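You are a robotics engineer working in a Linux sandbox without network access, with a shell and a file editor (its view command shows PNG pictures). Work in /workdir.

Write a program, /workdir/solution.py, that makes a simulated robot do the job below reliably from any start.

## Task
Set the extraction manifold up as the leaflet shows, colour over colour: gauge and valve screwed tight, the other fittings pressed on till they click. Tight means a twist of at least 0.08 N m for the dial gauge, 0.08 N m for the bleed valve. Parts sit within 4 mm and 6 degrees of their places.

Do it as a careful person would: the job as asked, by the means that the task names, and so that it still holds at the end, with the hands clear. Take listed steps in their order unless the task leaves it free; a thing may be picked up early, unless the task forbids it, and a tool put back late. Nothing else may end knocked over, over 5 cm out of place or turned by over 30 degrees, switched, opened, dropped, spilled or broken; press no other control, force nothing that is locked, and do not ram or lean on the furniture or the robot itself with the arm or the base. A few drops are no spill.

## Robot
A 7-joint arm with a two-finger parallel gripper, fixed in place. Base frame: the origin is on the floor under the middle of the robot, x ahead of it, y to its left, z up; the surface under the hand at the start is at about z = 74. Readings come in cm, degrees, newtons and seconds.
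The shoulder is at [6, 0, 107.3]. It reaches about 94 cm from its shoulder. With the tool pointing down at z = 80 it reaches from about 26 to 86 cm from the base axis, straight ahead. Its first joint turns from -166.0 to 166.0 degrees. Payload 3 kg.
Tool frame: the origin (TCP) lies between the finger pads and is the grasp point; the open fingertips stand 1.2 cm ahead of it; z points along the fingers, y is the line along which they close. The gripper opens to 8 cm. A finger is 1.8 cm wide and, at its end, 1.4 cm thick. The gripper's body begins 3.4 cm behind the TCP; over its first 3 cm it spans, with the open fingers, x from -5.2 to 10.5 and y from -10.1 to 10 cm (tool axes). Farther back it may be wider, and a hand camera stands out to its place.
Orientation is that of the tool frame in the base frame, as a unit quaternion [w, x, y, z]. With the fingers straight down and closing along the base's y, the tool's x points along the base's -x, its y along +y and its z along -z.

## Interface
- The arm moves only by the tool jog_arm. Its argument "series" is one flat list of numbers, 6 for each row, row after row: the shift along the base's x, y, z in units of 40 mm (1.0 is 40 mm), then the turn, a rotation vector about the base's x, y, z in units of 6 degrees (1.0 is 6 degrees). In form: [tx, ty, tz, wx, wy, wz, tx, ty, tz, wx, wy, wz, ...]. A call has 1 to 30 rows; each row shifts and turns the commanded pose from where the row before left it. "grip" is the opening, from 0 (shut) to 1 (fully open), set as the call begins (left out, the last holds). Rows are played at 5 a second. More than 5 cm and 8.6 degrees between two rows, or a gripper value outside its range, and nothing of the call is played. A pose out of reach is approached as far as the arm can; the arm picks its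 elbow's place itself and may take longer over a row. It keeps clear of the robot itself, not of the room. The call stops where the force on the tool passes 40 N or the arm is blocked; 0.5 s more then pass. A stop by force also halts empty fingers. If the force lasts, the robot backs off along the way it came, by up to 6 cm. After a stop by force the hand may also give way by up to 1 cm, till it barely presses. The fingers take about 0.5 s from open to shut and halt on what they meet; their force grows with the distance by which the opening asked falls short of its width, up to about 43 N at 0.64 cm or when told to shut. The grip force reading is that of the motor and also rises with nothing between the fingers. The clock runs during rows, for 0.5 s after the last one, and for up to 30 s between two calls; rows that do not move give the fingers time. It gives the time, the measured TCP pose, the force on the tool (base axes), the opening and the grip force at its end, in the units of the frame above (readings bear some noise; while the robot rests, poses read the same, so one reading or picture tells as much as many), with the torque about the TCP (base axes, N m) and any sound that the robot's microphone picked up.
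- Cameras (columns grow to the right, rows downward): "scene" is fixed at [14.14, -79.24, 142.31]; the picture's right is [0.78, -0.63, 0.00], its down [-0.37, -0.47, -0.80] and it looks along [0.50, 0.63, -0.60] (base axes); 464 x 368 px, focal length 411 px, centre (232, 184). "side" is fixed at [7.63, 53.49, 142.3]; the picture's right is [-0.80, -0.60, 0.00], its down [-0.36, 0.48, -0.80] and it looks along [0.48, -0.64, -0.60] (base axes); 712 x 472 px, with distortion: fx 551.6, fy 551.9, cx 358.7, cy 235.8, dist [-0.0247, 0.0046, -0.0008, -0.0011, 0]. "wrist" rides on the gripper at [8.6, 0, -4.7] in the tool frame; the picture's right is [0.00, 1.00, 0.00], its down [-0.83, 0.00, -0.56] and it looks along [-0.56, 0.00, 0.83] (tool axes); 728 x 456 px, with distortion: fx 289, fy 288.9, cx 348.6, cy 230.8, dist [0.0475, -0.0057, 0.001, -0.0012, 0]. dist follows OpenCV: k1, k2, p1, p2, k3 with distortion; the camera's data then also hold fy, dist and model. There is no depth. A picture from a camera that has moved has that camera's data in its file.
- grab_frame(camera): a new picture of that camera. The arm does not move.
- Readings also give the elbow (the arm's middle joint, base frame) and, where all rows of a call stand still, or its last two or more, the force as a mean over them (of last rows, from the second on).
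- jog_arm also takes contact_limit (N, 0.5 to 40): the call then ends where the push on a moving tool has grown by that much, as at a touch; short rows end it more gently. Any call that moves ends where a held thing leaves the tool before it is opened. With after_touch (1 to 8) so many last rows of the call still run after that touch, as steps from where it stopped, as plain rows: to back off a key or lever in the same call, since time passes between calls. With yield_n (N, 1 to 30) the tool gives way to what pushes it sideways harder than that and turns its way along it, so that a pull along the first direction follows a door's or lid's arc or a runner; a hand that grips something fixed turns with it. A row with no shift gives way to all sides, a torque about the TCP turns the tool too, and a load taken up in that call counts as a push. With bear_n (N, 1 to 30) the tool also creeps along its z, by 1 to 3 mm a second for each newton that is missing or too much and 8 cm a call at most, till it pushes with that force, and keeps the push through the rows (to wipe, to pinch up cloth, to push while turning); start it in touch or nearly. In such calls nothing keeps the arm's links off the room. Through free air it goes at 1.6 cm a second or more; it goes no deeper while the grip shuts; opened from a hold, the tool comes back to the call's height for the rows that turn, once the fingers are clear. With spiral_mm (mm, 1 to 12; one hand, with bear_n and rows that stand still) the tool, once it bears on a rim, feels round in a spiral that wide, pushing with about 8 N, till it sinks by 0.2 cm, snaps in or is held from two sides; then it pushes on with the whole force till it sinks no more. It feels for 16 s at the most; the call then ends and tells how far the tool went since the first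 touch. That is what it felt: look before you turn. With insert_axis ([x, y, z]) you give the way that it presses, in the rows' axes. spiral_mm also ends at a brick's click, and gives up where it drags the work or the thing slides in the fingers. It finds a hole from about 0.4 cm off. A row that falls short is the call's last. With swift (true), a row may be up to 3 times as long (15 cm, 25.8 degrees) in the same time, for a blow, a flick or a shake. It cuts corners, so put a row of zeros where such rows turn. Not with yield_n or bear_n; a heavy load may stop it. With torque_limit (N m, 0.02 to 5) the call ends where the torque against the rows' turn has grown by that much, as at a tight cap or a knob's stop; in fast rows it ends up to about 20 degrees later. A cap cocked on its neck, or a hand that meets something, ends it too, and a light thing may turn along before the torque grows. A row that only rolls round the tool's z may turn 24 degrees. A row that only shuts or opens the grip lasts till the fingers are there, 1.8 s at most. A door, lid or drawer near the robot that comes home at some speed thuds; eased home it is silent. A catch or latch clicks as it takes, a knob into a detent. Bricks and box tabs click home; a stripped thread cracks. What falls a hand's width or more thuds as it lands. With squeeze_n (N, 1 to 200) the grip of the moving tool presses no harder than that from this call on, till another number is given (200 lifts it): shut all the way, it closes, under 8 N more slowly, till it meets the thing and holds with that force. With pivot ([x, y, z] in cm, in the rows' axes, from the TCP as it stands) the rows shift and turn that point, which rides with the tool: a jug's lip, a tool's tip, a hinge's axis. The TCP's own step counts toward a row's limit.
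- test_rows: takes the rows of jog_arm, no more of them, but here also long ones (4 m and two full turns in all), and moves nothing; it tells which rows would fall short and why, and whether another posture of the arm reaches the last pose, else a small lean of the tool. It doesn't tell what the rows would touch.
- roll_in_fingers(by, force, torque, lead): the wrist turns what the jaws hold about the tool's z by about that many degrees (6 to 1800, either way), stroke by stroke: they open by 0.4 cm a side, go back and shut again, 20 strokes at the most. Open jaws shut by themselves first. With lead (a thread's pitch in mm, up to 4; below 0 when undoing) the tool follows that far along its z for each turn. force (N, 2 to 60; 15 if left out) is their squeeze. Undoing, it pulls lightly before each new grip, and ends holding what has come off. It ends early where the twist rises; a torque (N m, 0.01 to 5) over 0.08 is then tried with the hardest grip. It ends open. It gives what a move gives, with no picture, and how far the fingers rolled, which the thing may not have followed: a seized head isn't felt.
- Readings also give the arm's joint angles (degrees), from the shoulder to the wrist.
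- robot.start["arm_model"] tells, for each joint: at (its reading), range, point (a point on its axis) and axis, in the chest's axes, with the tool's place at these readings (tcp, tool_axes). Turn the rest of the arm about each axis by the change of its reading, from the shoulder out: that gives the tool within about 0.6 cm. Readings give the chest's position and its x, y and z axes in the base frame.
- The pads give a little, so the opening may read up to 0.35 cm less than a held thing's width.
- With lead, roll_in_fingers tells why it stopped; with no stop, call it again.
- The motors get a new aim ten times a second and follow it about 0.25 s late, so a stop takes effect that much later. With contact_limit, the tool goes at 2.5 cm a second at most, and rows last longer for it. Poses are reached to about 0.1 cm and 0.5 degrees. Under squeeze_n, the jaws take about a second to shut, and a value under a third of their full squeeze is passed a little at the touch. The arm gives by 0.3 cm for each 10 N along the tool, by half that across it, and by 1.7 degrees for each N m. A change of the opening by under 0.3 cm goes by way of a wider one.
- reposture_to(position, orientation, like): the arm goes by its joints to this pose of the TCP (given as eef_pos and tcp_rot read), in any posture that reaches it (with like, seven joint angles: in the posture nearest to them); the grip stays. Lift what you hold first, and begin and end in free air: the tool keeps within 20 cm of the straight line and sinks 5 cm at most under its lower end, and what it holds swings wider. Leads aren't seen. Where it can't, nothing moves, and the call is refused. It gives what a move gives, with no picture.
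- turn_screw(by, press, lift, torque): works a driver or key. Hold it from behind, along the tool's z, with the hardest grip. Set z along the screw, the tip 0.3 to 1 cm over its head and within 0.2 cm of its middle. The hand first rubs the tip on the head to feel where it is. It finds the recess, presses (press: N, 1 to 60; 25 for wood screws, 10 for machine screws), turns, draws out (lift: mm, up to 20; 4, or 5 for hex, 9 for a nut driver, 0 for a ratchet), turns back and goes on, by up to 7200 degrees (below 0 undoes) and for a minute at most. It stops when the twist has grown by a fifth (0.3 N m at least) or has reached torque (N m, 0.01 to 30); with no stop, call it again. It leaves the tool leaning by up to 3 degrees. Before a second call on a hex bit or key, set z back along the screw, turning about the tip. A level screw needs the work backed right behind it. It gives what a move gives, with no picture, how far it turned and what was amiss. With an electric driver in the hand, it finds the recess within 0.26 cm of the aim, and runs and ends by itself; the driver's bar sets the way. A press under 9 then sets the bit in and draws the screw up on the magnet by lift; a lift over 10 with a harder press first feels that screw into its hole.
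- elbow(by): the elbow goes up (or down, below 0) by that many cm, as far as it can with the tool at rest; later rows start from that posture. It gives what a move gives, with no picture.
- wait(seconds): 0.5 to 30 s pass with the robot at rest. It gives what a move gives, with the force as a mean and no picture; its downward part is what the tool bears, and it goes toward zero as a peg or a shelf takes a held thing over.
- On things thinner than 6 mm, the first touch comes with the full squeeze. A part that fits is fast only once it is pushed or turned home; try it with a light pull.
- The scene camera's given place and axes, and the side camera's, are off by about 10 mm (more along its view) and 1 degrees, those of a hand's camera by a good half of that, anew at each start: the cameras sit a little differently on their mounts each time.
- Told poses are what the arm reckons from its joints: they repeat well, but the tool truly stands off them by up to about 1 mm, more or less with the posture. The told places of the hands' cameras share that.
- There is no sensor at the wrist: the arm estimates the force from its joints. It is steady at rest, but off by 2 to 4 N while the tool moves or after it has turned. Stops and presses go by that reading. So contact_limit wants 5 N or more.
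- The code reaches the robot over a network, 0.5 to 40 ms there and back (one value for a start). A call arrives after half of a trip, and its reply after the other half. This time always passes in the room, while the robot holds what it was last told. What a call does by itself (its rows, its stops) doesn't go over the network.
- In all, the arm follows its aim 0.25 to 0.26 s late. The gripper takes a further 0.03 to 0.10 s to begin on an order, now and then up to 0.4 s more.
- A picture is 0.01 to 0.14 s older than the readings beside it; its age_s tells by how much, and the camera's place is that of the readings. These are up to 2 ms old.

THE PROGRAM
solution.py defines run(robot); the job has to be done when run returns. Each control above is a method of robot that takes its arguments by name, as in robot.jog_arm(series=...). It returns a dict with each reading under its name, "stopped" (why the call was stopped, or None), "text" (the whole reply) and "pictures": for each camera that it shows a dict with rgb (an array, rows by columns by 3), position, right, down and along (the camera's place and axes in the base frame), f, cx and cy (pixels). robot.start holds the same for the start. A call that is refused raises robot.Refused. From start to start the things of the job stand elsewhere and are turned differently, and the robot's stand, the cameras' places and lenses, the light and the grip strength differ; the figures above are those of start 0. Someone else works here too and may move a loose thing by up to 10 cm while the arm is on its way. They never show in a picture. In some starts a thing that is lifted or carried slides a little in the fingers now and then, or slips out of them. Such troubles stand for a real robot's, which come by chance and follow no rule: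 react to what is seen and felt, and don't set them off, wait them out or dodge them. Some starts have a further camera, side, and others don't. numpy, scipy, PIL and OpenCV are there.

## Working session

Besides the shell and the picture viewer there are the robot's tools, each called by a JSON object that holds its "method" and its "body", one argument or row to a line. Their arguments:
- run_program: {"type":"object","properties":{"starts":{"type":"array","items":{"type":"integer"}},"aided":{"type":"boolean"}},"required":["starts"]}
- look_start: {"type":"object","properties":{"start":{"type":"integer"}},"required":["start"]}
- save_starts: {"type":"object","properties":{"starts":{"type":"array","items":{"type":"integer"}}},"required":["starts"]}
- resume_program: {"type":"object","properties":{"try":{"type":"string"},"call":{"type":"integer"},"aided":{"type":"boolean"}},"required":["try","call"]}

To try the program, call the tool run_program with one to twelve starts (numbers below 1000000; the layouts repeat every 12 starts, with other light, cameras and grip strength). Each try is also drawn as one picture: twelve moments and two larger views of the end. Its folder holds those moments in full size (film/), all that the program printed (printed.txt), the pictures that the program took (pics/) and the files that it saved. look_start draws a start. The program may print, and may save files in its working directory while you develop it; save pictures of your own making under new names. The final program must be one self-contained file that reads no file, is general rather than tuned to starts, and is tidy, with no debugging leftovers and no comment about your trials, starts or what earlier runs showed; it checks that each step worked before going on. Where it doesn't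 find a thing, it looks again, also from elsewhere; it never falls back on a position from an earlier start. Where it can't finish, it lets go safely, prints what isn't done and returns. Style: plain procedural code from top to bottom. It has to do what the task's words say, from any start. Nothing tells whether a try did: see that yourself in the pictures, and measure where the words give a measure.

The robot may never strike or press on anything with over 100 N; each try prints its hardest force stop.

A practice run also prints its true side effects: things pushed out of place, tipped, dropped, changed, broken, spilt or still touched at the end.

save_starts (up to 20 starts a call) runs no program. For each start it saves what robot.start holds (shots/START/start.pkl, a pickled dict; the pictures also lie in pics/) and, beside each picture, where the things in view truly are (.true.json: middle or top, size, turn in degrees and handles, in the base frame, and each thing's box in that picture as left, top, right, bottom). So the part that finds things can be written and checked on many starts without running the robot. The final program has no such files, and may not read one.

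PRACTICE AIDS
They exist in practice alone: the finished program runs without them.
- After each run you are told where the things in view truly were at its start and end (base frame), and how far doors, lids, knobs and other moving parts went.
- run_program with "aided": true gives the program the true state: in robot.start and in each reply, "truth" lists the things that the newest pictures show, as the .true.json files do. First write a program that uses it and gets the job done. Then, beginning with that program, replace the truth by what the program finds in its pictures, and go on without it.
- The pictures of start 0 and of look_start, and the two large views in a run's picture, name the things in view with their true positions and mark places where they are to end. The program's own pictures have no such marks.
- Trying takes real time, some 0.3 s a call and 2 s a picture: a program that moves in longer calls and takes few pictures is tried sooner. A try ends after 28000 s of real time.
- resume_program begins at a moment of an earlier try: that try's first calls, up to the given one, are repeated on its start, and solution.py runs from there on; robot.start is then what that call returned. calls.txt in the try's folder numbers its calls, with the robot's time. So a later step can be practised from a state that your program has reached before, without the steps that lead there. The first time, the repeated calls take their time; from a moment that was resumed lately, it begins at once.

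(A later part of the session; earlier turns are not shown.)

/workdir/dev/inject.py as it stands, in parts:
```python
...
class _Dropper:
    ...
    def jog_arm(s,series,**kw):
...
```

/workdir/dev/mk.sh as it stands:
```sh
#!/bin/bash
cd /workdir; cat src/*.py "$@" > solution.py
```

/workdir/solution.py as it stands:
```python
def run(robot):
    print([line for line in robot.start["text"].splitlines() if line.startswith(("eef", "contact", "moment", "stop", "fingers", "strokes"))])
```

{"method": "resume_program", "body": {
  "try": "035_start66",
  "call": 207
}}

```text
start 66: the program ran to its end; ended at 393 s after 0 calls; force stops 1, the hardest at 40 N; side effects: spe valve is still touched; picture: runs/038_start66/film.png
truly, at the start (base frame, cm): manifold tank middle [56.7, -11.1, 79.7], turned -62.0 degrees; collection rack middle [67.9, 16.4, 78.9], turned -90.0 degrees; tank gasket middle [50.4, 18.9, 74.5], turned -90.0 degrees; manifold lid middle [74.3, -34.6, 77.0], turned -89.0 degrees; red banded tube middle [85.3, 16.8, 78.9], turned -80.0 degrees; yellow banded tube middle [83.7, 25.4, 78.9], turned -80.0 degrees; green banded tube middle [86.0, 12.4, 78.9], turned -80.0 degrees; blue banded tube middle [84.5, 21.1, 78.9], turned -80.0 degrees; dial gauge middle [59.4, -32.6, 77.1], turned -89.0 degrees; bleed valve middle [59.5, -40.4, 76.9], turned -89.0 degrees; hose nipple middle [59.6, -44.8, 77.4], turned -89.0 degrees; port stopper middle [54.3, -49.3, 76.5], turned -89.0 degrees; port stopper middle [59.7, -49.2, 76.5], turned -89.0 degrees; red stopcock middle [53.6, -36.1, 77.2], turned -89.0 degrees; yellow stopcock middle [53.8, -44.9, 77.2], turned -89.0 degrees; green stopcock middle [53.6, -31.7, 77.2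], turned -89.0 degrees
truly, at the end (base frame, cm): manifold tank middle [56.7, -11.1, 79.7], turned -62.0 degrees; collection rack middle [56.8, -11.0, 79.9], turned -62.0 degrees; tank gasket middle [56.7, -11.0, 85.3], turned -62.0 degrees; manifold lid middle [56.6, -11.1, 86.3], turned -62.0 degrees; red banded tube middle [52.8, -7.7, 79.7], turned -62.0 degrees; yellow banded tube middle [54.3, -10.5, 79.7], turned -61.0 degrees; green banded tube middle [55.7, -13.2, 79.7], turned -20.0 degrees; blue banded tube middle [57.2, -16.1, 79.7], turned -64.0 degrees; dial gauge middle [55.7, -3.4, 89.0], turned -148.0 degrees; bleed valve middle [60.7, -12.8, 89.1], turned -62.0 degrees; hose nipple middle [59.6, -44.8, 77.4], turned -89.0 degrees; port stopper middle [54.3, -49.3, 76.5], turned -89.0 degrees; port stopper middle [59.7, -49.2, 76.5], turned -89.0 degrees; red stopcock middle [53.6, -36.1, 77.2], turned -89.0 degrees; yellow stopcock middle [53.8, -44.9, 77.2], turned -89.0 degrees; green stopcock middle [53.6, -31.7, 77.2], turned -89.0 degrees
['eef_pos: [60.68, -12.82, 90.85]', 'contact_force: [-0.6, 0.7, -0.3]', 'moment: [-0.07, 0.0, -0.04]', 'stops so far: 1, the hardest at 40 N', "stopped in row 8: the force on the tool changed by as much as was asked; the commanded pose now lies on the row's line, as far along as the tool got"]
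```

{"method": "resume_program", "body": {
  "try": "035_start66",
  "call": 139
}}

```text
start 66: the program ran to its end; ended at 208 s after 0 calls; force stops 1, the hardest at 40 N; side effects: spe gasket is still touched; picture: runs/039_start66/film.png
truly, at the start (base frame, cm): manifold tank middle [56.7, -11.1, 79.7], turned -62.0 degrees; collection rack middle [67.9, 16.4, 78.9], turned -90.0 degrees; tank gasket middle [50.4, 18.9, 74.5], turned -90.0 degrees; manifold lid middle [74.3, -34.6, 77.0], turned -89.0 degrees; red banded tube middle [85.3, 16.8, 78.9], turned -80.0 degrees; yellow banded tube middle [83.7, 25.4, 78.9], turned -80.0 degrees; green banded tube middle [86.0, 12.4, 78.9], turned -80.0 degrees; blue banded tube middle [84.5, 21.1, 78.9], turned -80.0 degrees; dial gauge middle [59.4, -32.6, 77.1], turned -89.0 degrees; bleed valve middle [59.5, -40.4, 76.9], turned -89.0 degrees; hose nipple middle [59.6, -44.8, 77.4], turned -89.0 degrees; port stopper middle [54.3, -49.3, 76.5], turned -89.0 degrees; port stopper middle [59.7, -49.2, 76.5], turned -89.0 degrees; red stopcock middle [53.6, -36.1, 77.2], turned -89.0 degrees; yellow stopcock middle [53.8, -44.9, 77.2], turned -89.0 degrees; green stopcock middle [53.6, -31.7, 77.2], turned -89.0 degrees
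truly, at the end (base frame, cm): manifold tank middle [56.7, -11.1, 79.7], turned -62.0 degrees; collection rack middle [56.8, -11.0, 79.9], turned -62.0 degrees; tank gasket middle [56.7, -11.0, 85.6], turned -62.0 degrees; manifold lid middle [74.3, -34.6, 77.0], turned -89.0 degrees; red banded tube middle [52.8, -7.7, 79.7], turned -62.0 degrees; yellow banded tube middle [54.3, -10.5, 79.7], turned -61.0 degrees; green banded tube middle [55.7, -13.2, 79.7], turned -20.0 degrees; blue banded tube middle [57.2, -16.1, 79.7], turned -64.0 degrees; dial gauge middle [59.4, -32.6, 77.1], turned -89.0 degrees; bleed valve middle [59.5, -40.4, 76.9], turned -89.0 degrees; hose nipple middle [59.6, -44.8, 77.4], turned -89.0 degrees; port stopper middle [54.3, -49.3, 76.5], turned -89.0 degrees; port stopper middle [59.7, -49.2, 76.5], turned -89.0 degrees; red stopcock middle [53.6, -36.1, 77.2], turned -89.0 degrees; yellow stopcock middle [53.8, -44.9, 77.2], turned -89.0 degrees; green stopcock middle [53.6, -31.7, 77.2], turned -89.0 degrees
['eef_pos: [53.44, -15.56, 86.78]', 'contact_force: [-0.4, -0.3, 0.4]', 'moment: [-0.08, -0.02, -0.09]', 'stops so far: 1, the hardest at 40 N', 'stopped in row 8: the force on the tool passed its limit at 40 N (the readings are from after the stop); the commanded pose is now the measured one']
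```

```bash
cd /workdir && dev/mk.sh; for r in runs/034_* runs/036_*; do echo "== $r"; awk '/mount gasket/{f=1} /mount lid/{f=0} f' $r/log.txt | grep -E "jog_arm|hooked" | sed -e 's/the force on the tool changed by as much as was asked[^[]*//' | cut -c1-170 | tail -5; done
```

```text
== runs/034_start48
[142|222]    jog_arm stopped in row 9: [] F [0.4, 0.3, 1.0] w 1.22 []
[144|225]   hooked [-0.05  0.09  0.29  0.08  0.08 -0.18]
== runs/034_start49
[141|215]    jog_arm stopped in row 9: [] F [-0.6, -0.2, 0.5] w 1.21 []
[143|217]   hooked [-0.08 -0.01  0.18 -0.22 -0.05  0.01]
== runs/034_start50
[141|211]    jog_arm stopped in row 10: [] F [-1.7, 1.5, 3.1] w 1.21 []
[143|214]   hooked [ 0.05 -0.08  0.3   0.09  0.31 -0.17]
== runs/034_start51
[144|221]   hooked [-0.02  0.07  0.11  0.16  0.39 -0.12]
== runs/034_start52
[142|219]    jog_arm stopped in row 10: [] F [-0.8, -0.1, 0.4] w 1.22 []
[144|221]   hooked [-0.19  0.04  0.16  0.3  -0.06 -0.1 ]
== runs/034_start53
[156|254]    jog_arm stopped in row 10: [] F [0.1, 0.4, 0.9] w 1.22 []
[158|256]   hooked [-0.03 -0.01  0.26 -0.58  0.18 -0.25]
== runs/034_start54
[157|256]    jog_arm stopped in row 9: [] F [0.1, 0.6, 0.7] w 1.21 []
[159|258]   hooked [-0.21  0.02  0.33 -0.09  0.17 -0.02]
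== runs/034_start55
[141|217]    jog_arm stopped in row 12: [] F [0.6, -0.3, 0.8] w 1.2 []
[143|220]   hooked [ 0.08 -0.01  0.23  0.08  0.01 -0.23]
== runs/034_start56
[144|215]   hooked [ 0.03  0.08  0.04 -0.11  0.33 -0.07]
== runs/034_start57
[142|220]    jog_arm stopped in row 11: [] F [1.2, -1.5, 0.4] w 1.22 []
[144|223]   hooked [ 0.03  0.08  0.18  0.17  0.09 -0.16]
== runs/034_start58
[142|213]    jog_arm stopped in row 11: [] F [0.6, 0.7, 0.5] w 1.22 []
[144|215]   hooked [-0.01  0.02  0.13 -0.24  0.15 -0.16]
== runs/034_start59
[141|216]    jog_arm stopped in row 11: [] F [0.3, 0.2, 0.6] w 1.21 []
[143|219]   hooked [ 0.05  0.02  0.16  0.33 -0.08 -0.05]
== runs/036_start63
[144|221]   hooked [-0.02  0.08  0.2   0.1   0.03 -0.16]
== runs/036_start66
[139|213]    jog_arm stopped in row 11: [] F [-0.1, -0.3, 0.8] w 1.21 []
[141|216]   hooked [-0.09 -0.08  0.19 -0.17  0.08 -0.07]
```

```bash
cd /workdir && cat > solution.py <<'EOF'
import numpy as np
def show(tag, r):
    print(tag, r["eef_pos"], r["contact_force"], r["moment"], r["grip_width"], r["stopped"], [l for l in r["text"].splitlines() if l.startswith("stops")])
def run(robot):
    show("start", robot.start)
    c, s = np.cos(np.radians(-62)), np.sin(np.radians(-62))
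    dx, dy = 0.12 * c + 0.12 * s, 0.12 * s - 0.12 * c
    for _ in range(2):
        show("side", robot.jog_arm(series=[dx / 8, dy / 8, 0, 0, 0, 0] + [0] * 6))
    for _ in range(9):
        show("down", robot.jog_arm(series=[0, 0, -0.05 / 4, 0, 0, 0] + [0] * 6))
EOF
```

```text
(no output)
```

{"method": "resume_program", "body": {
  "try": "035_start66",
  "call": 138
}}

```text
start 66: the program ran to its end; ended at 216 s after 11 calls; force stops 0; side effects: spe tank is still touched; spe gasket is still touched; picture: runs/040_start66/film.png
truly, at the start (base frame, cm): manifold tank middle [56.7, -11.1, 79.7], turned -62.0 degrees; collection rack middle [67.9, 16.4, 78.9], turned -90.0 degrees; tank gasket middle [50.4, 18.9, 74.5], turned -90.0 degrees; manifold lid middle [74.3, -34.6, 77.0], turned -89.0 degrees; red banded tube middle [85.3, 16.8, 78.9], turned -80.0 degrees; yellow banded tube middle [83.7, 25.4, 78.9], turned -80.0 degrees; green banded tube middle [86.0, 12.4, 78.9], turned -80.0 degrees; blue banded tube middle [84.5, 21.1, 78.9], turned -80.0 degrees; dial gauge middle [59.4, -32.6, 77.1], turned -89.0 degrees; bleed valve middle [59.5, -40.4, 76.9], turned -89.0 degrees; hose nipple middle [59.6, -44.8, 77.4], turned -89.0 degrees; port stopper middle [54.3, -49.3, 76.5], turned -89.0 degrees; port stopper middle [59.7, -49.2, 76.5], turned -89.0 degrees; red stopcock middle [53.6, -36.1, 77.2], turned -89.0 degrees; yellow stopcock middle [53.8, -44.9, 77.2], turned -89.0 degrees; green stopcock middle [53.6, -31.7, 77.2], turned -89.0 degrees
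truly, at the end (base frame, cm): manifold tank middle [56.7, -11.1, 79.7], turned -62.0 degrees; collection rack middle [56.8, -11.0, 79.9], turned -62.0 degrees; tank gasket middle [56.7, -11.0, 85.5], turned -62.0 degrees; manifold lid middle [74.3, -34.6, 77.0], turned -89.0 degrees; red banded tube middle [52.8, -7.7, 79.7], turned -62.0 degrees; yellow banded tube middle [54.3, -10.5, 79.7], turned -61.0 degrees; green banded tube middle [55.7, -13.2, 79.7], turned -20.0 degrees; blue banded tube middle [57.2, -16.1, 79.7], turned -64.0 degrees; dial gauge middle [59.4, -32.6, 77.1], turned -89.0 degrees; bleed valve middle [59.5, -40.4, 76.9], turned -89.0 degrees; hose nipple middle [59.6, -44.8, 77.4], turned -89.0 degrees; port stopper middle [54.3, -49.3, 76.5], turned -89.0 degrees; port stopper middle [59.7, -49.2, 76.5], turned -89.0 degrees; red stopcock middle [53.6, -36.1, 77.2], turned -89.0 degrees; yellow stopcock middle [53.8, -44.9, 77.2], turned -89.0 degrees; green stopcock middle [53.6, -31.7, 77.2], turned -89.0 degrees
start [53.5, -15.5, 86.74] [-0.9, -8.5, 0.1] [0.27, 0.18, 0.13] 1.22 None []
side [53.5, -15.5, 86.74] [-0.3, -7.1, 0.0] [0.17, 0.14, 0.11] 1.22 None []
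side [53.5, -15.5, 86.74] [0.0, -4.8, 0.1] [0.12, 0.12, 0.07] 1.22 None []
down [53.5, -15.5, 86.74] [-0.1, -4.7, 0.1] [0.11, 0.1, 0.07] 1.22 None []
down [53.5, -15.5, 86.74] [-1.2, -4.4, 2.9] [0.09, 0.08, 0.06] 1.22 None []
down [53.5, -15.5, 86.74] [-1.1, -4.3, 2.9] [0.07, 0.07, 0.05] 1.22 None []
down [53.5, -15.5, 86.74] [-2.0, -4.0, 5.6] [0.07, 0.06, 0.07] 1.22 None []
down [53.5, -15.5, 86.73] [-2.2, -3.9, 5.8] [0.07, 0.05, 0.05] 1.22 None []
down [53.5, -15.5, 86.73] [-3.2, -3.5, 8.3] [0.06, 0.07, 0.05] 1.22 None []
down [53.5, -15.5, 86.73] [-3.3, -3.6, 8.5] [0.04, 0.06, 0.06] 1.22 None []
down [53.5, -15.49, 86.73] [-3.3, -3.6, 8.4] [0.05, 0.07, 0.08] 1.22 None []
down [53.5, -15.5, 86.73] [-4.3, -3.3, 11.0] [0.03, 0.04, 0.06] 1.22 None []
```

```bash
cd /workdir && cat > solution.py <<'EOF'
import numpy as np
def run(robot):
    r = robot.start
    home = np.array(r["eef_pos"]); rng = np.random.default_rng(1)
    c, s = np.cos(np.radians(-62)), np.sin(np.radians(-62))
    side = np.array([0.12 * c + 0.12 * s, 0.12 * s - 0.12 * c, 0])
    out = []
    for k in range(60):
        rows = [[*side / 8, 0, 0, 0]] * 2 + [[0] * 6] + [[0, 0, -0.1 / 4, 0, 0, 0]] * 4 + [[0] * 6]
        r = robot.jog_arm(series=np.ravel(rows).tolist(), contact_limit=8)
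        st = r["stopped"] or ""
        out.append("F" if "passed its limit" in st else "c" if st else "-")
        if out[-1] == "F":
            print(k, st[:80], r["eef_pos"])
        if not st:
            robot.jog_arm(series=[*(-side / 4 + (0, 0, 0.1)), 0, 0, 0] + [0] * 6)
        r = robot.jog_arm(series=[0, 0, 0.05, 0, 0, 0] + [0] * 6)
        d = home - side * rng.uniform(0.3, 1.0) + (0, 0, rng.uniform(0, 0.05)) - r["eef_pos"]
        r = robot.jog_arm(series=[*d / 12, 0, 0, 0] * 3 + [0] * 6)
        if k % 15 == 0:
            print(k, r["eef_pos"], r["contact_force"], r["grip_width"])
    print("".join(out))
EOF
```

```text
(no output)
```

{"method": "resume_program", "body": {
  "try": "035_start66",
  "call": 138
}}

```text
start 66: the program ran to its end; ended at 459 s after 180 calls; force stops 0; side effects: spe gasket is still touched; picture: runs/041_start66/film.png
truly, at the start (base frame, cm): manifold tank middle [56.7, -11.1, 79.7], turned -62.0 degrees; collection rack middle [67.9, 16.4, 78.9], turned -90.0 degrees; tank gasket middle [50.4, 18.9, 74.5], turned -90.0 degrees; manifold lid middle [74.3, -34.6, 77.0], turned -89.0 degrees; red banded tube middle [85.3, 16.8, 78.9], turned -80.0 degrees; yellow banded tube middle [83.7, 25.4, 78.9], turned -80.0 degrees; green banded tube middle [86.0, 12.4, 78.9], turned -80.0 degrees; blue banded tube middle [84.5, 21.1, 78.9], turned -80.0 degrees; dial gauge middle [59.4, -32.6, 77.1], turned -89.0 degrees; bleed valve middle [59.5, -40.4, 76.9], turned -89.0 degrees; hose nipple middle [59.6, -44.8, 77.4], turned -89.0 degrees; port stopper middle [54.3, -49.3, 76.5], turned -89.0 degrees; port stopper middle [59.7, -49.2, 76.5], turned -89.0 degrees; red stopcock middle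 [53.6, -36.1, 77.2], turned -89.0 degrees; yellow stopcock middle [53.8, -44.9, 77.2], turned -89.0 degrees; green stopcock middle [53.6, -31.7, 77.2], turned -89.0 degrees
truly, at the end (base frame, cm): manifold tank middle [56.7, -11.1, 79.7], turned -62.0 degrees; collection rack middle [56.8, -11.0, 79.9], turned -62.0 degrees; tank gasket middle [56.7, -11.0, 85.6], turned -62.0 degrees; manifold lid middle [74.3, -34.6, 77.0], turned -89.0 degrees; red banded tube middle [52.8, -7.7, 79.7], turned -62.0 degrees; yellow banded tube middle [54.3, -10.5, 79.7], turned -62.0 degrees; green banded tube middle [55.7, -13.2, 79.7], turned -20.0 degrees; blue banded tube middle [57.3, -16.1, 79.7], turned -64.0 degrees; dial gauge middle [59.4, -32.6, 77.1], turned -89.0 degrees; bleed valve middle [59.5, -40.4, 76.9], turned -89.0 degrees; hose nipple middle [59.6, -44.8, 77.4], turned -89.0 degrees; port stopper middle [54.3, -49.3, 76.5], turned -89.0 degrees; port stopper middle [59.7, -49.2, 76.5], turned -89.0 degrees; red stopcock middle [53.6, -36.1, 77.2], turned -89.0 degrees; yellow stopcock middle [53.8, -44.9, 77.2], turned -89.0 degrees; green stopcock middle [53.6, -31.7, 77.2], turned -89.0 degrees
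0 [53.51, -15.49, 86.83] [0.2, -5.8, -2.0] 1.22
15 [53.5, -15.48, 86.8] [-1.8, -3.0, 0.7] 1.22
30 [53.5, -15.49, 86.73] [-1.8, -1.4, 0.6] 1.22
45 [53.47, -15.49, 86.79] [-1.1, -2.6, 0.2] 1.22
cccccccccccccccccccccccccccccccccccccccccccccccccccccccccccc
```

```bash
cd /workdir && dev/mk.sh && cmp solution.py dev/solution_035.py && echo same
```

```text
same
```

{"method": "run_program", "body": {
  "starts": [1072,1073,1074,1075,1076,1077,1078,1079,1080,1081,1082,1083]
}}

```text
start 1072: the program ran to its end; ended at 882 s after 449 calls; force stops 0; side effects: none; picture: runs/042_start1072/film.png
truly, at the start (base frame, cm): manifold tank middle [56.8, -9.4, 79.7], turned -70.0 degrees; collection rack middle [68.5, 17.8, 78.9], turned -93.0 degrees; tank gasket middle [52.9, 16.8, 74.5], turned -73.0 degrees; manifold lid middle [69.6, -37.5, 77.0], turned -117.0 degrees; red banded tube middle [86.1, 16.2, 78.9], turned -77.0 degrees; yellow banded tube middle [84.1, 24.8, 78.9], turned -77.0 degrees; green banded tube middle [87.1, 11.9, 78.9], turned -77.0 degrees; blue banded tube middle [85.1, 20.5, 78.9], turned -77.0 degrees; dial gauge middle [54.9, -29.9, 77.1], turned -103.0 degrees; bleed valve middle [53.1, -37.5, 76.9], turned -103.0 degrees; hose nipple middle [52.1, -41.8, 77.4], turned -103.0 degrees; port stopper middle [45.9, -44.8, 76.5], turned -103.0 degrees; port stopper middle [51.1, -46.1, 76.5], turned -103.0 degrees; red stopcock middle [48.5, -31.9, 77.2], turned -103.0 degrees; yellow stopcock middle [46.5, -40.4, 77.2], turned -103.0 degrees; green stopcock middle [49.5, -27.6, 77.2], turned -103.0 degrees
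truly, at the end (base frame, cm): manifold tank middle [56.8, -9.4, 79.7], turned -70.0 degrees; collection rack middle [56.9, -9.4, 79.9], turned -70.0 degrees; tank gasket middle [56.8, -9.4, 85.3], turned -70.0 degrees; manifold lid middle [56.9, -9.5, 86.3], turned -70.0 degrees; red banded tube middle [53.5, -5.6, 79.7], turned -70.0 degrees; yellow banded tube middle [54.5, -8.6, 79.7], turned -72.0 degrees; green banded tube middle [55.6, -11.5, 79.7], turned -70.0 degrees; blue banded tube middle [56.7, -14.5, 79.7], turned -70.0 degrees; dial gauge middle [57.1, -1.8, 89.0], turned -152.0 degrees; bleed valve middle [60.7, -11.7, 88.8], turned -56.0 degrees; hose nipple middle [62.3, -16.5, 89.3], turned -71.0 degrees; port stopper middle [52.3, -2.6, 88.4], turned -160.0 degrees; port stopper middle [57.7, -17.7, 88.4], turned -71.0 degrees; red stopcock middle [53.0, -5.8, 89.1], turned -70.0 degrees; yellow stopcock middle [54.1, -8.8, 89.1], turned -70.0 degrees; green stopcock middle [55.1, -11.8, 89.1], turned -71.0 degrees

start 1073: the program ran to its end; ended at 869 s after 444 calls; force stops 0; side effects: none; picture: runs/042_start1073/film.png
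truly, at the start (base frame, cm): manifold tank middle [58.2, -11.5, 79.7], turned -109.0 degrees; collection rack middle [69.1, 16.1, 78.9], turned -100.0 degrees; tank gasket middle [44.4, 15.9, 74.5], turned -84.0 degrees; manifold lid middle [71.4, -38.6, 77.0], turned -92.0 degrees; red banded tube middle [86.0, 13.3, 78.9], turned -77.0 degrees; yellow banded tube middle [84.0, 21.9, 78.9], turned -77.0 degrees; green banded tube middle [87.0, 9.0, 78.9], turned -77.0 degrees; blue banded tube middle [85.0, 17.6, 78.9], turned -77.0 degrees; dial gauge middle [58.3, -31.2, 77.1], turned -111.0 degrees; bleed valve middle [55.5, -38.5, 76.9], turned -111.0 degrees; hose nipple middle [53.9, -42.6, 77.4], turned -111.0 degrees; port stopper middle [47.3, -44.7, 76.5], turned -111.0 degrees; port stopper middle [52.3, -46.7, 76.5], turned -111.0 degrees; red stopcock middle [51.7, -32.2, 77.2], turned -111.0 degrees; yellow stopcock middle [48.5, -40.4, 77.2], turned -111.0 degrees; green stopcock middle [53.3, -28.2, 77.2], turned -111.0 degrees
truly, at the end (base frame, cm): manifold tank middle [58.2, -11.5, 79.7], turned -109.0 degrees; collection rack middle [58.3, -11.4, 79.9], turned -109.0 degrees; tank gasket middle [58.2, -11.5, 85.3], turned -109.0 degrees; manifold lid middle [58.3, -11.4, 86.3], turned -109.0 degrees; red banded tube middle [57.9, -6.2, 79.7], turned -109.0 degrees; yellow banded tube middle [56.9, -9.2, 79.7], turned -109.0 degrees; green banded tube middle [55.9, -12.2, 79.7], turned -108.0 degrees; blue banded tube middle [54.9, -15.2, 79.7], turned -111.0 degrees; dial gauge middle [63.3, -5.6, 89.0], turned 169.0 degrees; bleed valve middle [59.8, -15.6, 88.8], turned -103.0 degrees; hose nipple middle [58.1, -20.3, 89.3], turned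 -109.0 degrees; port stopper middle [59.0, -3.2, 88.4], turned 161.0 degrees; port stopper middle [53.7, -18.3, 88.4], turned -19.0 degrees; red stopcock middle [57.5, -6.1, 89.1], turned -109.0 degrees; yellow stopcock middle [56.5, -9.1, 89.1], turned -109.0 degrees; green stopcock middle [55.4, -12.2, 89.1], turned -109.0 degrees

start 1074: the program ran to its end; ended at 883 s after 443 calls; force stops 0; side effects: none; picture: runs/042_start1074/film.png
truly, at the start (base frame, cm): manifold tank middle [56.7, -11.1, 79.7], turned -62.0 degrees; collection rack middle [67.9, 16.4, 78.9], turned -90.0 degrees; tank gasket middle [50.4, 18.9, 74.5], turned -90.0 degrees; manifold lid middle [74.3, -34.6, 77.0], turned -89.0 degrees; red banded tube middle [85.3, 16.8, 78.9], turned -80.0 degrees; yellow banded tube middle [83.7, 25.4, 78.9], turned -80.0 degrees; green banded tube middle [86.0, 12.4, 78.9], turned -80.0 degrees; blue banded tube middle [84.5, 21.1, 78.9], turned -80.0 degrees; dial gauge middle [59.4, -32.6, 77.1], turned -89.0 degrees; bleed valve middle [59.5, -40.4, 76.9], turned -89.0 degrees; hose nipple middle [59.6, -44.8, 77.4], turned -89.0 degrees; port stopper middle [54.3, -49.3, 76.5], turned -89.0 degrees; port stopper middle [59.7, -49.2, 76.5], turned -89.0 degrees; red stopcock middle [53.6, -36.1, 77.2], turned -89.0 degrees; yellow stopcock middle [53.8, -44.9, 77.2], turned -89.0 degrees; green stopcock middle [53.6, -31.7, 77.2], turned -89.0 degrees
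truly, at the end (base frame, cm): manifold tank middle [56.7, -11.1, 79.7], turned -62.0 degrees; collection rack middle [56.7, -11.0, 79.9], turned -62.0 degrees; tank gasket middle [56.7, -11.1, 85.3], turned -62.0 degrees; manifold lid middle [56.8, -11.1, 86.3], turned -62.0 degrees; red banded tube middle [52.8, -7.7, 79.7], turned -63.0 degrees; yellow banded tube middle [54.2, -10.4, 79.7], turned -61.0 degrees; green banded tube middle [55.8, -13.2, 79.7], turned -18.0 degrees; blue banded tube middle [57.3, -16.1, 79.7], turned -63.0 degrees; dial gauge middle [55.8, -3.4, 89.0], turned -145.0 degrees; bleed valve middle [60.8, -12.8, 88.8], turned 174.0 degrees; hose nipple middle [63.2, -17.2, 89.3], turned -62.0 degrees; port stopper middle [51.2, -5.0, 88.4], turned -152.0 degrees; port stopper middle [58.8, -19.1, 88.4], turned 28.0 degrees; red stopcock middle [52.4, -8.0, 89.1], turned -62.0 degrees; yellow stopcock middle [53.9, -10.8, 89.1], turned -61.0 degrees; green stopcock middle [55.4, -13.6, 89.1], turned -62.0 degrees

start 1075: the program ran to its end; ended at 1096 s after 552 calls; force stops 0; side effects: none; picture: runs/042_start1075/film.png
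truly, at the start (base frame, cm): manifold tank middle [55.8, -10.0, 79.7], turned -110.0 degrees; collection rack middle [69.5, 16.3, 78.9], turned -82.0 degrees; tank gasket middle [56.7, 14.5, 74.5], turned -91.0 degrees; manifold lid middle [71.9, -28.9, 77.0], turned -92.0 degrees; red banded tube middle [85.0, 15.1, 78.9], turned -97.0 degrees; yellow banded tube middle [86.1, 23.8, 78.9], turned -97.0 degrees; green banded tube middle [84.5, 10.7, 78.9], turned -97.0 degrees; blue banded tube middle [85.6, 19.4, 78.9], turned -97.0 degrees; dial gauge middle [54.5, -31.8, 77.1], turned -88.0 degrees; bleed valve middle [54.7, -39.6, 76.9], turned -88.0 degrees; hose nipple middle [54.9, -44.0, 77.4], turned -88.0 degrees; port stopper middle [49.6, -48.6, 76.5], turned -88.0 degrees; port stopper middle [55.0, -48.4, 76.5], turned -88.0 degrees; red stopcock middle [48.8, -35.4, 77.2], turned -88.0 degrees; yellow stopcock middle [49.1, -44.2, 77.2], turned -88.0 degrees; green stopcock middle [48.6, -31.0, 77.2], turned -88.0 degrees
truly, at the end (base frame, cm): manifold tank middle [55.8, -10.0, 79.7], turned -110.0 degrees; collection rack middle [56.0, -10.0, 79.9], turned -110.0 degrees; tank gasket middle [56.0, -10.0, 85.3], turned -110.0 degrees; manifold lid middle [55.9, -10.1, 86.3], turned -110.0 degrees; red banded tube middle [55.6, -4.9, 79.7], turned -92.0 degrees; yellow banded tube middle [54.7, -7.8, 79.7], turned -109.0 degrees; green banded tube middle [53.6, -10.8, 79.7], turned -70.0 degrees; blue banded tube middle [52.5, -13.9, 79.7], turned -110.0 degrees; dial gauge middle [61.0, -4.3, 89.0], turned 167.0 degrees; bleed valve middle [57.4, -14.3, 88.8], turned -107.0 degrees; hose nipple middle [55.7, -19.0, 89.3], turned -102.0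 degrees; port stopper middle [56.8, -1.9, 88.4], turned 160.0 degrees; port stopper middle [51.3, -16.9, 88.4], turned -20.0 degrees; red stopcock middle [55.3, -4.8, 89.1], turned -110.0 degrees; yellow stopcock middle [54.2, -7.8, 89.1], turned -110.0 degrees; green stopcock middle [53.1, -10.8, 89.1], turned -110.0 degrees
Trouble: the nipple is nowhere to be seen.
Trouble: the fingers closed to 0.81 cm, which is not the nipple.
Trouble: the fingers closed to 0.78 cm, which is not the nipple.
Trouble: the fingers closed to 0.75 cm, which is not the nipple.

start 1076: the program ran to its end; ended at 1454 s after 659 calls; force stops 0; side effects: none; picture: runs/042_start1076/film.png
truly, at the start (base frame, cm): manifold tank middle [61.6, -10.0, 79.7], turned -63.0 degrees; collection rack middle [68.3, 14.1, 78.9], turned -86.0 degrees; tank gasket middle [55.1, 18.2, 74.5], turned -85.0 degrees; manifold lid middle [64.9, -38.9, 77.0], turned -92.0 degrees; red banded tube middle [86.8, 12.6, 78.9], turned -78.0 degrees; yellow banded tube middle [84.9, 21.2, 78.9], turned -78.0 degrees; green banded tube middle [87.7, 8.3, 78.9], turned -78.0 degrees; blue banded tube middle [85.8, 16.9, 78.9], turned -78.0 degrees; dial gauge middle [49.4, -27.2, 77.1], turned -81.0 degrees; bleed valve middle [50.5, -34.9, 76.9], turned -81.0 degrees; hose nipple middle [51.2, -39.3, 77.4], turned -81.0 degrees; port stopper middle [46.5, -44.4, 76.5], turned -81.0 degrees; port stopper middle [51.8, -43.6, 76.5], turned -81.0 degrees; red stopcock middle [44.1, -31.4, 77.2], turned -81.0 degrees; yellow stopcock middle [45.4, -40.1, 77.2], turned -81.0 degrees; green stopcock middle [43.5, -27.1, 77.2], turned -81.0 degrees
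truly, at the end (base frame, cm): manifold tank middle [61.6, -10.0, 79.7], turned -63.0 degrees; collection rack middle [61.7, -9.8, 79.9], turned -63.0 degrees; tank gasket middle [61.7, -10.0, 85.3], turned -63.0 degrees; manifold lid middle [29.9, -29.2, 76.9], turned 163.0 degrees; red banded tube middle [57.8, -6.5, 79.7], turned -62.0 degrees; yellow banded tube middle [59.2, -9.3, 79.7], turned -62.0 degrees; green banded tube middle [60.6, -12.0, 79.7], turned -64.0 degrees; blue banded tube middle [62.1, -15.0, 79.7], turned -63.0 degrees; dial gauge middle [35.5, -34.6, 79.5], turned 167.0 degrees; bleed valve middle [25.5, -31.4, 78.0], turned 166.0 degrees; hose nipple middle [20.6, -30.1, 77.8], turned 165.0 degrees; port stopper middle [37.5, -30.3, 80.5], turned 71.0 degrees; port stopper middle [22.4, -25.5, 78.5], turned 163.0 degrees; red stopcock middle [34.5, -29.1, 80.9], turned 163.0 degrees; yellow stopcock middle [31.5, -28.2, 80.5], turned 156.0 degrees; green stopcock middle [46.9, 15.8, 74.5], turned 93.0 degrees
Trouble: the yellow stopcock slipped out of the fingers.
Trouble: the yellow stopcock slipped out of the fingers.
Trouble: the yellow stopcock slipped out of the fingers.
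Trouble: the lid is nowhere to be seen.
Trouble: the lid is nowhere to be seen.
Trouble: the lid is nowhere to be seen.
Trouble: the lid is nowhere to be seen.
Trouble: the lid is nowhere to be seen.
Trouble: the lid is nowhere to be seen.
Trouble: the lid is nowhere to be seen.
Trouble: the lid is nowhere to be seen.
Trouble: the lid is nowhere to be seen.
Trouble: the lid is nowhere to be seen.
Stopped: the green stopcock could not be put in its place. Not done: green stopcock, blue stopcock, red cartridge, yellow cartridge, green cartridge, blue cartridge.

start 1077: the program ran to its end; ended at 793 s after 441 calls; force stops 0; side effects: none; picture: runs/042_start1077/film.png
truly, at the start (base frame, cm): manifold tank middle [55.7, -9.8, 79.7], turned -94.0 degrees; collection rack middle [69.9, 9.8, 78.9], turned -90.0 degrees; tank gasket middle [55.3, 15.7, 74.5], turned -88.0 degrees; manifold lid middle [64.7, -39.4, 77.0], turned -86.0 degrees; red banded tube middle [84.2, 15.5, 78.9], turned -88.0 degrees; yellow banded tube middle [83.8, 24.3, 78.9], turned -88.0 degrees; green banded tube middle [84.3, 11.1, 78.9], turned -88.0 degrees; blue banded tube middle [84.0, 19.9, 78.9], turned -88.0 degrees; dial gauge middle [53.6, -27.8, 77.1], turned -108.0 degrees; bleed valve middle [51.1, -35.2, 76.9], turned -108.0 degrees; hose nipple middle [49.7, -39.3, 77.4], turned -108.0 degrees; port stopper middle [43.2, -41.8, 76.5], turned -108.0 degrees; port stopper middle [48.4, -43.5, 76.5], turned -108.0 degrees; red stopcock middle [47.0, -29.2, 77.2], turned -108.0 degrees; yellow stopcock middle [44.2, -37.5, 77.2], turned -108.0 degrees; green stopcock middle [48.3, -25.0, 77.2], turned -108.0 degrees
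truly, at the end (base frame, cm): manifold tank middle [55.7, -9.8, 79.7], turned -94.0 degrees; collection rack middle [55.8, -9.7, 79.9], turned -94.0 degrees; tank gasket middle [55.7, -9.8, 85.3], turned -94.0 degrees; manifold lid middle [55.6, -9.9, 86.3], turned -94.0 degrees; red banded tube middle [54.2, -4.9, 79.7], turned -75.0 degrees; yellow banded tube middle [53.9, -8.0, 79.7], turned -94.0 degrees; green banded tube middle [53.7, -11.1, 79.7], turned -95.0 degrees; blue banded tube middle [53.4, -14.3, 79.7], turned -94.0 degrees; dial gauge middle [58.9, -2.9, 89.0], turned -177.0 degrees; bleed valve middle [62.0, -66.4, 75.2], turned -43.0 degrees; hose nipple middle [49.7, -39.8, 77.6], turned -109.0 degrees; port stopper middle [40.4, -52.9, 74.6], turned 167.0 degrees; port stopper middle [48.4, -43.5, 76.5], turned -108.0 degrees; red stopcock middle [47.0, -29.2, 77.2], turned -108.0 degrees; yellow stopcock middle [44.3, -37.5, 77.2], turned -109.0 degrees; green stopcock middle [48.4, -25.0, 77.2], turned -108.0 degrees
Trouble: the lid slipped out of the fingers.
Trouble: the valve slipped out of the fingers.
Trouble: the valve is nowhere to be seen.
Trouble: the valve is nowhere to be seen.
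Trouble: the valve is nowhere to be seen.
Trouble: the valve is nowhere to be seen.
Trouble: the valve is nowhere to be seen.
Trouble: the valve is nowhere to be seen.
Trouble: the valve is nowhere to be seen.
Trouble: the valve is nowhere to be seen.
Trouble: the valve is nowhere to be seen.
Trouble: the valve is nowhere to be seen.
Trouble: the valve is nowhere to be seen.
Stopped: the valve could not be put in its place. Not done: valve, nipple, left stopper, right stopper, red stopcock, yellow stopcock, green stopcock, blue stopcock, red cartridge, yellow cartridge, green cartridge, blue cartridge.

start 1078: the program ran to its end; ended at 868 s after 446 calls; force stops 0; side effects: none; picture: runs/042_start1078/film.png
truly, at the start (base frame, cm): manifold tank middle [61.6, -9.6, 79.7], turned -100.0 degrees; collection rack middle [69.9, 13.5, 78.9], turned -91.0 degrees; tank gasket middle [53.8, 15.4, 74.5], turned -92.0 degrees; manifold lid middle [70.2, -35.1, 77.0], turned -85.0 degrees; red banded tube middle [85.3, 12.7, 78.9], turned -118.0 degrees; yellow banded tube middle [89.5, 20.5, 78.9], turned -118.0 degrees; green banded tube middle [83.2, 8.8, 78.9], turned -118.0 degrees; blue banded tube middle [87.4, 16.6, 78.9], turned -118.0 degrees; dial gauge middle [43.5, -16.0, 77.1], turned -67.0 degrees; bleed valve middle [46.5, -23.2, 76.9], turned -67.0 degrees; hose nipple middle [48.2, -27.2, 77.4], turned -67.0 degrees; port stopper middle [44.9, -33.4, 76.5], turned -67.0 degrees; port stopper middle [49.9, -31.3, 76.5], turned -67.0 degrees; red stopcock middle [39.5, -21.3, 77.2], turned -67.0 degrees; yellow stopcock middle [42.8, -29.5, 77.2], turned -67.0 degrees; green stopcock middle [37.8, -17.3, 77.2], turned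 -67.0 degrees
truly, at the end (base frame, cm): manifold tank middle [61.6, -9.6, 79.7], turned -100.0 degrees; collection rack middle [61.8, -9.5, 79.9], turned -100.0 degrees; tank gasket middle [61.7, -9.6, 85.3], turned -99.0 degrees; manifold lid middle [61.7, -9.7, 86.3], turned -99.0 degrees; red banded tube middle [60.6, -4.5, 79.7], turned -99.0 degrees; yellow banded tube middle [60.1, -7.6, 79.7], turned -139.0 degrees; green banded tube middle [59.6, -10.7, 79.7], turned -101.0 degrees; blue banded tube middle [59.1, -13.9, 79.7], turned -113.0 degrees; dial gauge middle [65.6, -3.1, 89.0], turned -93.0 degrees; bleed valve middle [63.9, -13.5, 88.8], turned -89.0 degrees; hose nipple middle [63.1, -18.4, 89.3], turned -100.0 degrees; port stopper middle [61.0, -1.5, 88.4], turned 170.0 degrees; port stopper middle [58.4, -17.3, 88.4], turned -10.0 degrees; red stopcock middle [60.1, -4.6, 89.1], turned -99.0 degrees; yellow stopcock middle [59.6, -7.7, 89.1], turned -99.0 degrees; green stopcock middle [59.0, -10.9, 89.1], turned -100.0 degrees

start 1079: the program ran to its end; ended at 879 s after 444 calls; force stops 0; side effects: none; picture: runs/042_start1079/film.png
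truly, at the start (base frame, cm): manifold tank middle [62.4, -9.1, 79.7], turned -111.0 degrees; collection rack middle [71.7, 16.8, 78.9], turned -94.0 degrees; tank gasket middle [57.6, 15.9, 74.5], turned -86.0 degrees; manifold lid middle [62.3, -40.3, 77.0], turned -98.0 degrees; red banded tube middle [87.8, 15.3, 78.9], turned -80.0 degrees; yellow banded tube middle [86.3, 24.0, 78.9], turned -80.0 degrees; green banded tube middle [88.6, 11.0, 78.9], turned -80.0 degrees; blue banded tube middle [87.0, 19.6, 78.9], turned -80.0 degrees; dial gauge middle [48.0, -25.0, 77.1], turned -97.0 degrees; bleed valve middle [47.1, -32.7, 76.9], turned -97.0 degrees; hose nipple middle [46.5, -37.1, 77.4], turned -97.0 degrees; port stopper middle [40.7, -40.8, 76.5], turned -97.0 degrees; port stopper middle [46.0, -41.5, 76.5], turned -97.0 degrees; red stopcock middle [41.8, -27.7, 77.2], turned -97.0 degrees; yellow stopcock middle [40.8, -36.4, 77.2], turned -97.0 degrees; green stopcock middle [42.3, -23.3, 77.2], turned -97.0 degrees
truly, at the end (base frame, cm): manifold tank middle [62.4, -9.1, 79.7], turned -111.0 degrees; collection rack middle [62.6, -9.0, 79.9], turned -111.0 degrees; tank gasket middle [62.5, -9.1, 85.3], turned -111.0 degrees; manifold lid middle [62.5, -9.2, 86.3], turned -111.0 degrees; red banded tube middle [62.5, -3.9, 79.7], turned -111.0 degrees; yellow banded tube middle [61.4, -6.8, 79.7], turned -111.0 degrees; green banded tube middle [60.1, -9.9, 79.7], turned -110.0 degrees; blue banded tube middle [59.1, -12.7, 79.7], turned -112.0 degrees; dial gauge middle [67.7, -3.5, 89.0], turned 168.0 degrees; bleed valve middle [63.9, -13.4, 88.8], turned -106.0 degrees; hose nipple middle [62.1, -18.0, 89.3], turned -111.0 degrees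; port stopper middle [63.5, -1.0, 88.4], turned 159.0 degrees; port stopper middle [57.7, -15.9, 88.4], turned -21.0 degrees; red stopcock middle [62.0, -3.8, 89.1], turned -111.0 degrees; yellow stopcock middle [60.8, -6.8, 89.1], turned -112.0 degrees; green stopcock middle [59.7, -9.8, 89.1], turned -111.0 degrees

start 1080: the program ran to its end; ended at 869 s after 442 calls; force stops 0; side effects: none; picture: runs/042_start1080/film.png
truly, at the start (base frame, cm): manifold tank middle [61.6, -10.1, 79.7], turned -110.0 degrees; collection rack middle [69.9, 18.8, 78.9], turned -88.0 degrees; tank gasket middle [56.4, 15.0, 74.5], turned -99.0 degrees; manifold lid middle [70.5, -36.2, 77.0], turned -108.0 degrees; red banded tube middle [85.6, 14.4, 78.9], turned -101.0 degrees; yellow banded tube middle [87.2, 23.1, 78.9], turned -101.0 degrees; green banded tube middle [84.8, 10.1, 78.9], turned -101.0 degrees; blue banded tube middle [86.4, 18.7, 78.9], turned -101.0 degrees; dial gauge middle [55.3, -33.6, 77.1], turned -113.0 degrees; bleed valve middle [52.3, -40.8, 76.9], turned -113.0 degrees; hose nipple middle [50.6, -44.8, 77.4], turned -113.0 degrees; port stopper middle [43.9, -46.8, 76.5], turned -113.0 degrees; port stopper middle [48.9, -48.9, 76.5], turned -113.0 degrees; red stopcock middle [48.6, -34.5, 77.2], turned -113.0 degrees; yellow stopcock middle [45.2, -42.6, 77.2], turned -113.0 degrees; green stopcock middle [50.3, -30.4, 77.2], turned -113.0 degrees
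truly, at the end (base frame, cm): manifold tank middle [61.6, -10.1, 79.7], turned -110.0 degrees; collection rack middle [61.8, -10.0, 79.9], turned -110.0 degrees; tank gasket middle [61.7, -10.1, 85.3], turned -110.0 degrees; manifold lid middle [61.7, -10.2, 86.3], turned -110.0 degrees; red banded tube middle [61.5, -4.9, 79.7], turned -110.0 degrees; yellow banded tube middle [60.5, -7.8, 79.7], turned -110.0 degrees; green banded tube middle [59.4, -10.8, 79.7], turned -92.0 degrees; blue banded tube middle [58.3, -13.9, 79.7], turned -109.0 degrees; dial gauge middle [66.8, -4.3, 89.0], turned -101.0 degrees; bleed valve middle [63.2, -14.3, 88.8], turned -101.0 degrees; hose nipple middle [61.5, -19.0, 89.3], turned -110.0 degrees; port stopper middle [62.5, -2.0, 88.4], turned 160.0 degrees; port stopper middle [57.1, -17.0, 88.4], turned -20.0 degrees; red stopcock middle [61.0, -4.8, 89.1], turned -110.0 degrees; yellow stopcock middle [60.0, -7.8, 89.1], turned -110.0 degrees; green stopcock middle [58.9, -10.9, 89.1], turned -110.0 degrees

start 1081: the program ran to its end; ended at 916 s after 475 calls; force stops 0; side effects: none; picture: runs/042_start1081/film.png
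truly, at the start (base frame, cm): manifold tank middle [54.4, -11.4, 79.7], turned -95.0 degrees; collection rack middle [69.3, 13.5, 78.9], turned -90.0 degrees; tank gasket middle [47.6, 17.5, 74.5], turned -102.0 degrees; manifold lid middle [69.1, -39.2, 77.0], turned -96.0 degrees; red banded tube middle [85.1, 14.2, 78.9], turned -95.0 degrees; yellow banded tube middle [85.9, 22.9, 78.9], turned -95.0 degrees; green banded tube middle [84.7, 9.8, 78.9], turned -95.0 degrees; blue banded tube middle [85.5, 18.5, 78.9], turned -95.0 degrees; dial gauge middle [57.9, -30.2, 77.1], turned -101.0 degrees; bleed valve middle [56.5, -37.8, 76.9], turned -101.0 degrees; hose nipple middle [55.6, -42.1, 77.4], turned -101.0 degrees; port stopper middle [49.5, -45.4, 76.5], turned -101.0 degrees; port stopper middle [54.8, -46.5, 76.5], turned -101.0 degrees; red stopcock middle [51.6, -32.4, 77.2], turned -101.0 degrees; yellow stopcock middle [49.9, -41.0, 77.2], turned -101.0 degrees; green stopcock middle [52.4, -28.1, 77.2], turned -101.0 degrees
truly, at the end (base frame, cm): manifold tank middle [54.4, -11.4, 79.7], turned -95.0 degrees; collection rack middle [54.5, -11.3, 79.9], turned -95.0 degrees; tank gasket middle [54.5, -11.4, 85.3], turned -95.0 degrees; manifold lid middle [54.5, -11.3, 86.3], turned -95.0 degrees; red banded tube middle [53.0, -6.4, 79.7], turned -94.0 degrees; yellow banded tube middle [52.8, -9.5, 79.7], turned -95.0 degrees; green banded tube middle [52.4, -12.6, 79.7], turned -95.0 degrees; blue banded tube middle [52.2, -15.8, 79.7], turned -96.0 degrees; dial gauge middle [58.0, -4.4, 89.0], turned -178.0 degrees; bleed valve middle [57.0, -15.0, 88.8], turned -85.0 degrees; hose nipple middle [56.5, -20.0, 89.3], turned -96.0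 degrees; port stopper middle [53.3, -3.2, 88.4], turned 175.0 degrees; port stopper middle [51.8, -19.1, 88.4], turned -5.0 degrees; red stopcock middle [52.6, -6.3, 89.1], turned -96.0 degrees; yellow stopcock middle [52.3, -9.5, 89.1], turned -95.0 degrees; green stopcock middle [52.0, -12.7, 89.1], turned -95.0 degrees

start 1082: the program ran to its end; ended at 1070 s after 521 calls; force stops 0; side effects: none; picture: runs/042_start1082/film.png
truly, at the start (base frame, cm): manifold tank middle [59.5, -10.9, 79.7], turned -74.0 degrees; collection rack middle [69.2, 14.8, 78.9], turned -90.0 degrees; tank gasket middle [55.1, 19.0, 74.5], turned -102.0 degrees; manifold lid middle [70.8, -39.0, 77.0], turned -94.0 degrees; red banded tube middle [83.9, 11.1, 78.9], turned -84.0 degrees; yellow banded tube middle [83.0, 19.9, 78.9], turned -84.0 degrees; green banded tube middle [84.3, 6.7, 78.9], turned -84.0 degrees; blue banded tube middle [83.4, 15.5, 78.9], turned -84.0 degrees; dial gauge middle [49.2, -28.7, 77.1], turned -71.0 degrees; bleed valve middle [51.7, -36.1, 76.9], turned -71.0 degrees; hose nipple middle [53.1, -40.3, 77.4], turned -71.0 degrees; port stopper middle [49.4, -46.2, 76.5], turned -71.0 degrees; port stopper middle [54.5, -44.4, 76.5], turned -71.0 degrees; red stopcock middle [44.8, -33.8, 77.2], turned -71.0 degrees; yellow stopcock middle [47.6, -42.1, 77.2], turned -71.0 degrees; green stopcock middle [43.4, -29.6, 77.2], turned -71.0 degrees
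truly, at the end (base frame, cm): manifold tank middle [59.5, -10.9, 79.7], turned -74.0 degrees; collection rack middle [59.6, -10.8, 79.9], turned -74.0 degrees; tank gasket middle [59.5, -10.9, 85.3], turned -74.0 degrees; manifold lid middle [59.5, -11.0, 86.3], turned -74.0 degrees; red banded tube middle [56.4, -6.8, 79.7], turned -74.0 degrees; yellow banded tube middle [57.2, -9.8, 79.7], turned -73.0 degrees; green banded tube middle [58.0, -12.8, 79.7], turned -32.0 degrees; blue banded tube middle [59.0, -15.9, 79.7], turned -75.0 degrees; dial gauge middle [60.2, -3.3, 89.0], turned -68.0 degrees; bleed valve middle [63.2, -13.5, 88.8], turned -64.0 degrees; hose nipple middle [64.5, -18.3, 89.3], turned 178.0 degrees; port stopper middle [55.4, -3.9, 88.4], turned -164.0 degrees; port stopper middle [59.8, -19.3, 88.4], turned -74.0 degrees; red stopcock middle [55.9, -7.1, 89.1], turned -74.0 degrees; yellow stopcock middle [56.8, -10.2, 89.1], turned -74.0 degrees; green stopcock middle [57.6, -13.2, 89.1], turned -74.0 degrees
Trouble: the fingers did not get round the lid.
Trouble: the fingers did not get round the lid.
Trouble: the nipple did not click.
Trouble: the nipple did not click.
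Trouble: the nipple did not click.

start 1083: the program ran to its end; ended at 874 s after 442 calls; force stops 0; side effects: none; picture: runs/042_start1083/film.png
truly, at the start (base frame, cm): manifold tank middle [59.6, -10.2, 79.7], turned -94.0 degrees; collection rack middle [68.4, 15.3, 78.9], turned -88.0 degrees; tank gasket middle [43.1, 10.4, 74.5], turned -94.0 degrees; manifold lid middle [67.9, -38.7, 77.0], turned -114.0 degrees; red banded tube middle [86.0, 16.9, 78.9], turned -71.0 degrees; yellow banded tube middle [83.0, 25.1, 78.9], turned -71.0 degrees; green banded tube middle [87.5, 12.7, 78.9], turned -71.0 degrees; blue banded tube middle [84.5, 21.0, 78.9], turned -71.0 degrees; dial gauge middle [52.6, -28.2, 77.1], turned -102.0 degrees; bleed valve middle [50.9, -35.8, 76.9], turned -102.0 degrees; hose nipple middle [50.0, -40.1, 77.4], turned -102.0 degrees; port stopper middle [43.8, -43.3, 76.5], turned -102.0 degrees; port stopper middle [49.1, -44.4, 76.5], turned -102.0 degrees; red stopcock middle [46.2, -30.3, 77.2], turned -102.0 degrees; yellow stopcock middle [44.3, -38.9, 77.2], turned -102.0 degrees; green stopcock middle [47.1, -26.0, 77.2], turned -102.0 degrees
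truly, at the end (base frame, cm): manifold tank middle [59.7, -10.2, 79.7], turned -94.0 degrees; collection rack middle [59.8, -10.1, 79.9], turned -94.0 degrees; tank gasket middle [59.7, -10.2, 85.3], turned -94.0 degrees; manifold lid middle [59.7, -10.2, 86.3], turned -94.0 degrees; red banded tube middle [58.2, -5.2, 79.7], turned -95.0 degrees; yellow banded tube middle [58.0, -8.4, 79.7], turned -94.0 degrees; green banded tube middle [57.7, -11.4, 79.7], turned -95.0 degrees; blue banded tube middle [57.5, -14.8, 79.7], turned -96.0 degrees; dial gauge middle [63.0, -3.3, 89.0], turned -179.0 degrees; bleed valve middle [62.2, -13.8, 88.8], turned -85.0 degrees; hose nipple middle [61.8, -18.8, 89.3], turned -94.0 degrees; port stopper middle [58.3, -2.1, 88.4], turned 175.0 degrees; port stopper middle [57.1, -18.0, 88.4], turned -4.0 degrees; red stopcock middle [57.6, -5.2, 89.1], turned -94.0 degrees; yellow stopcock middle [57.4, -8.4, 89.1], turned -95.0 degrees; green stopcock middle [57.1, -11.6, 89.1], turned -95.0 degrees
```

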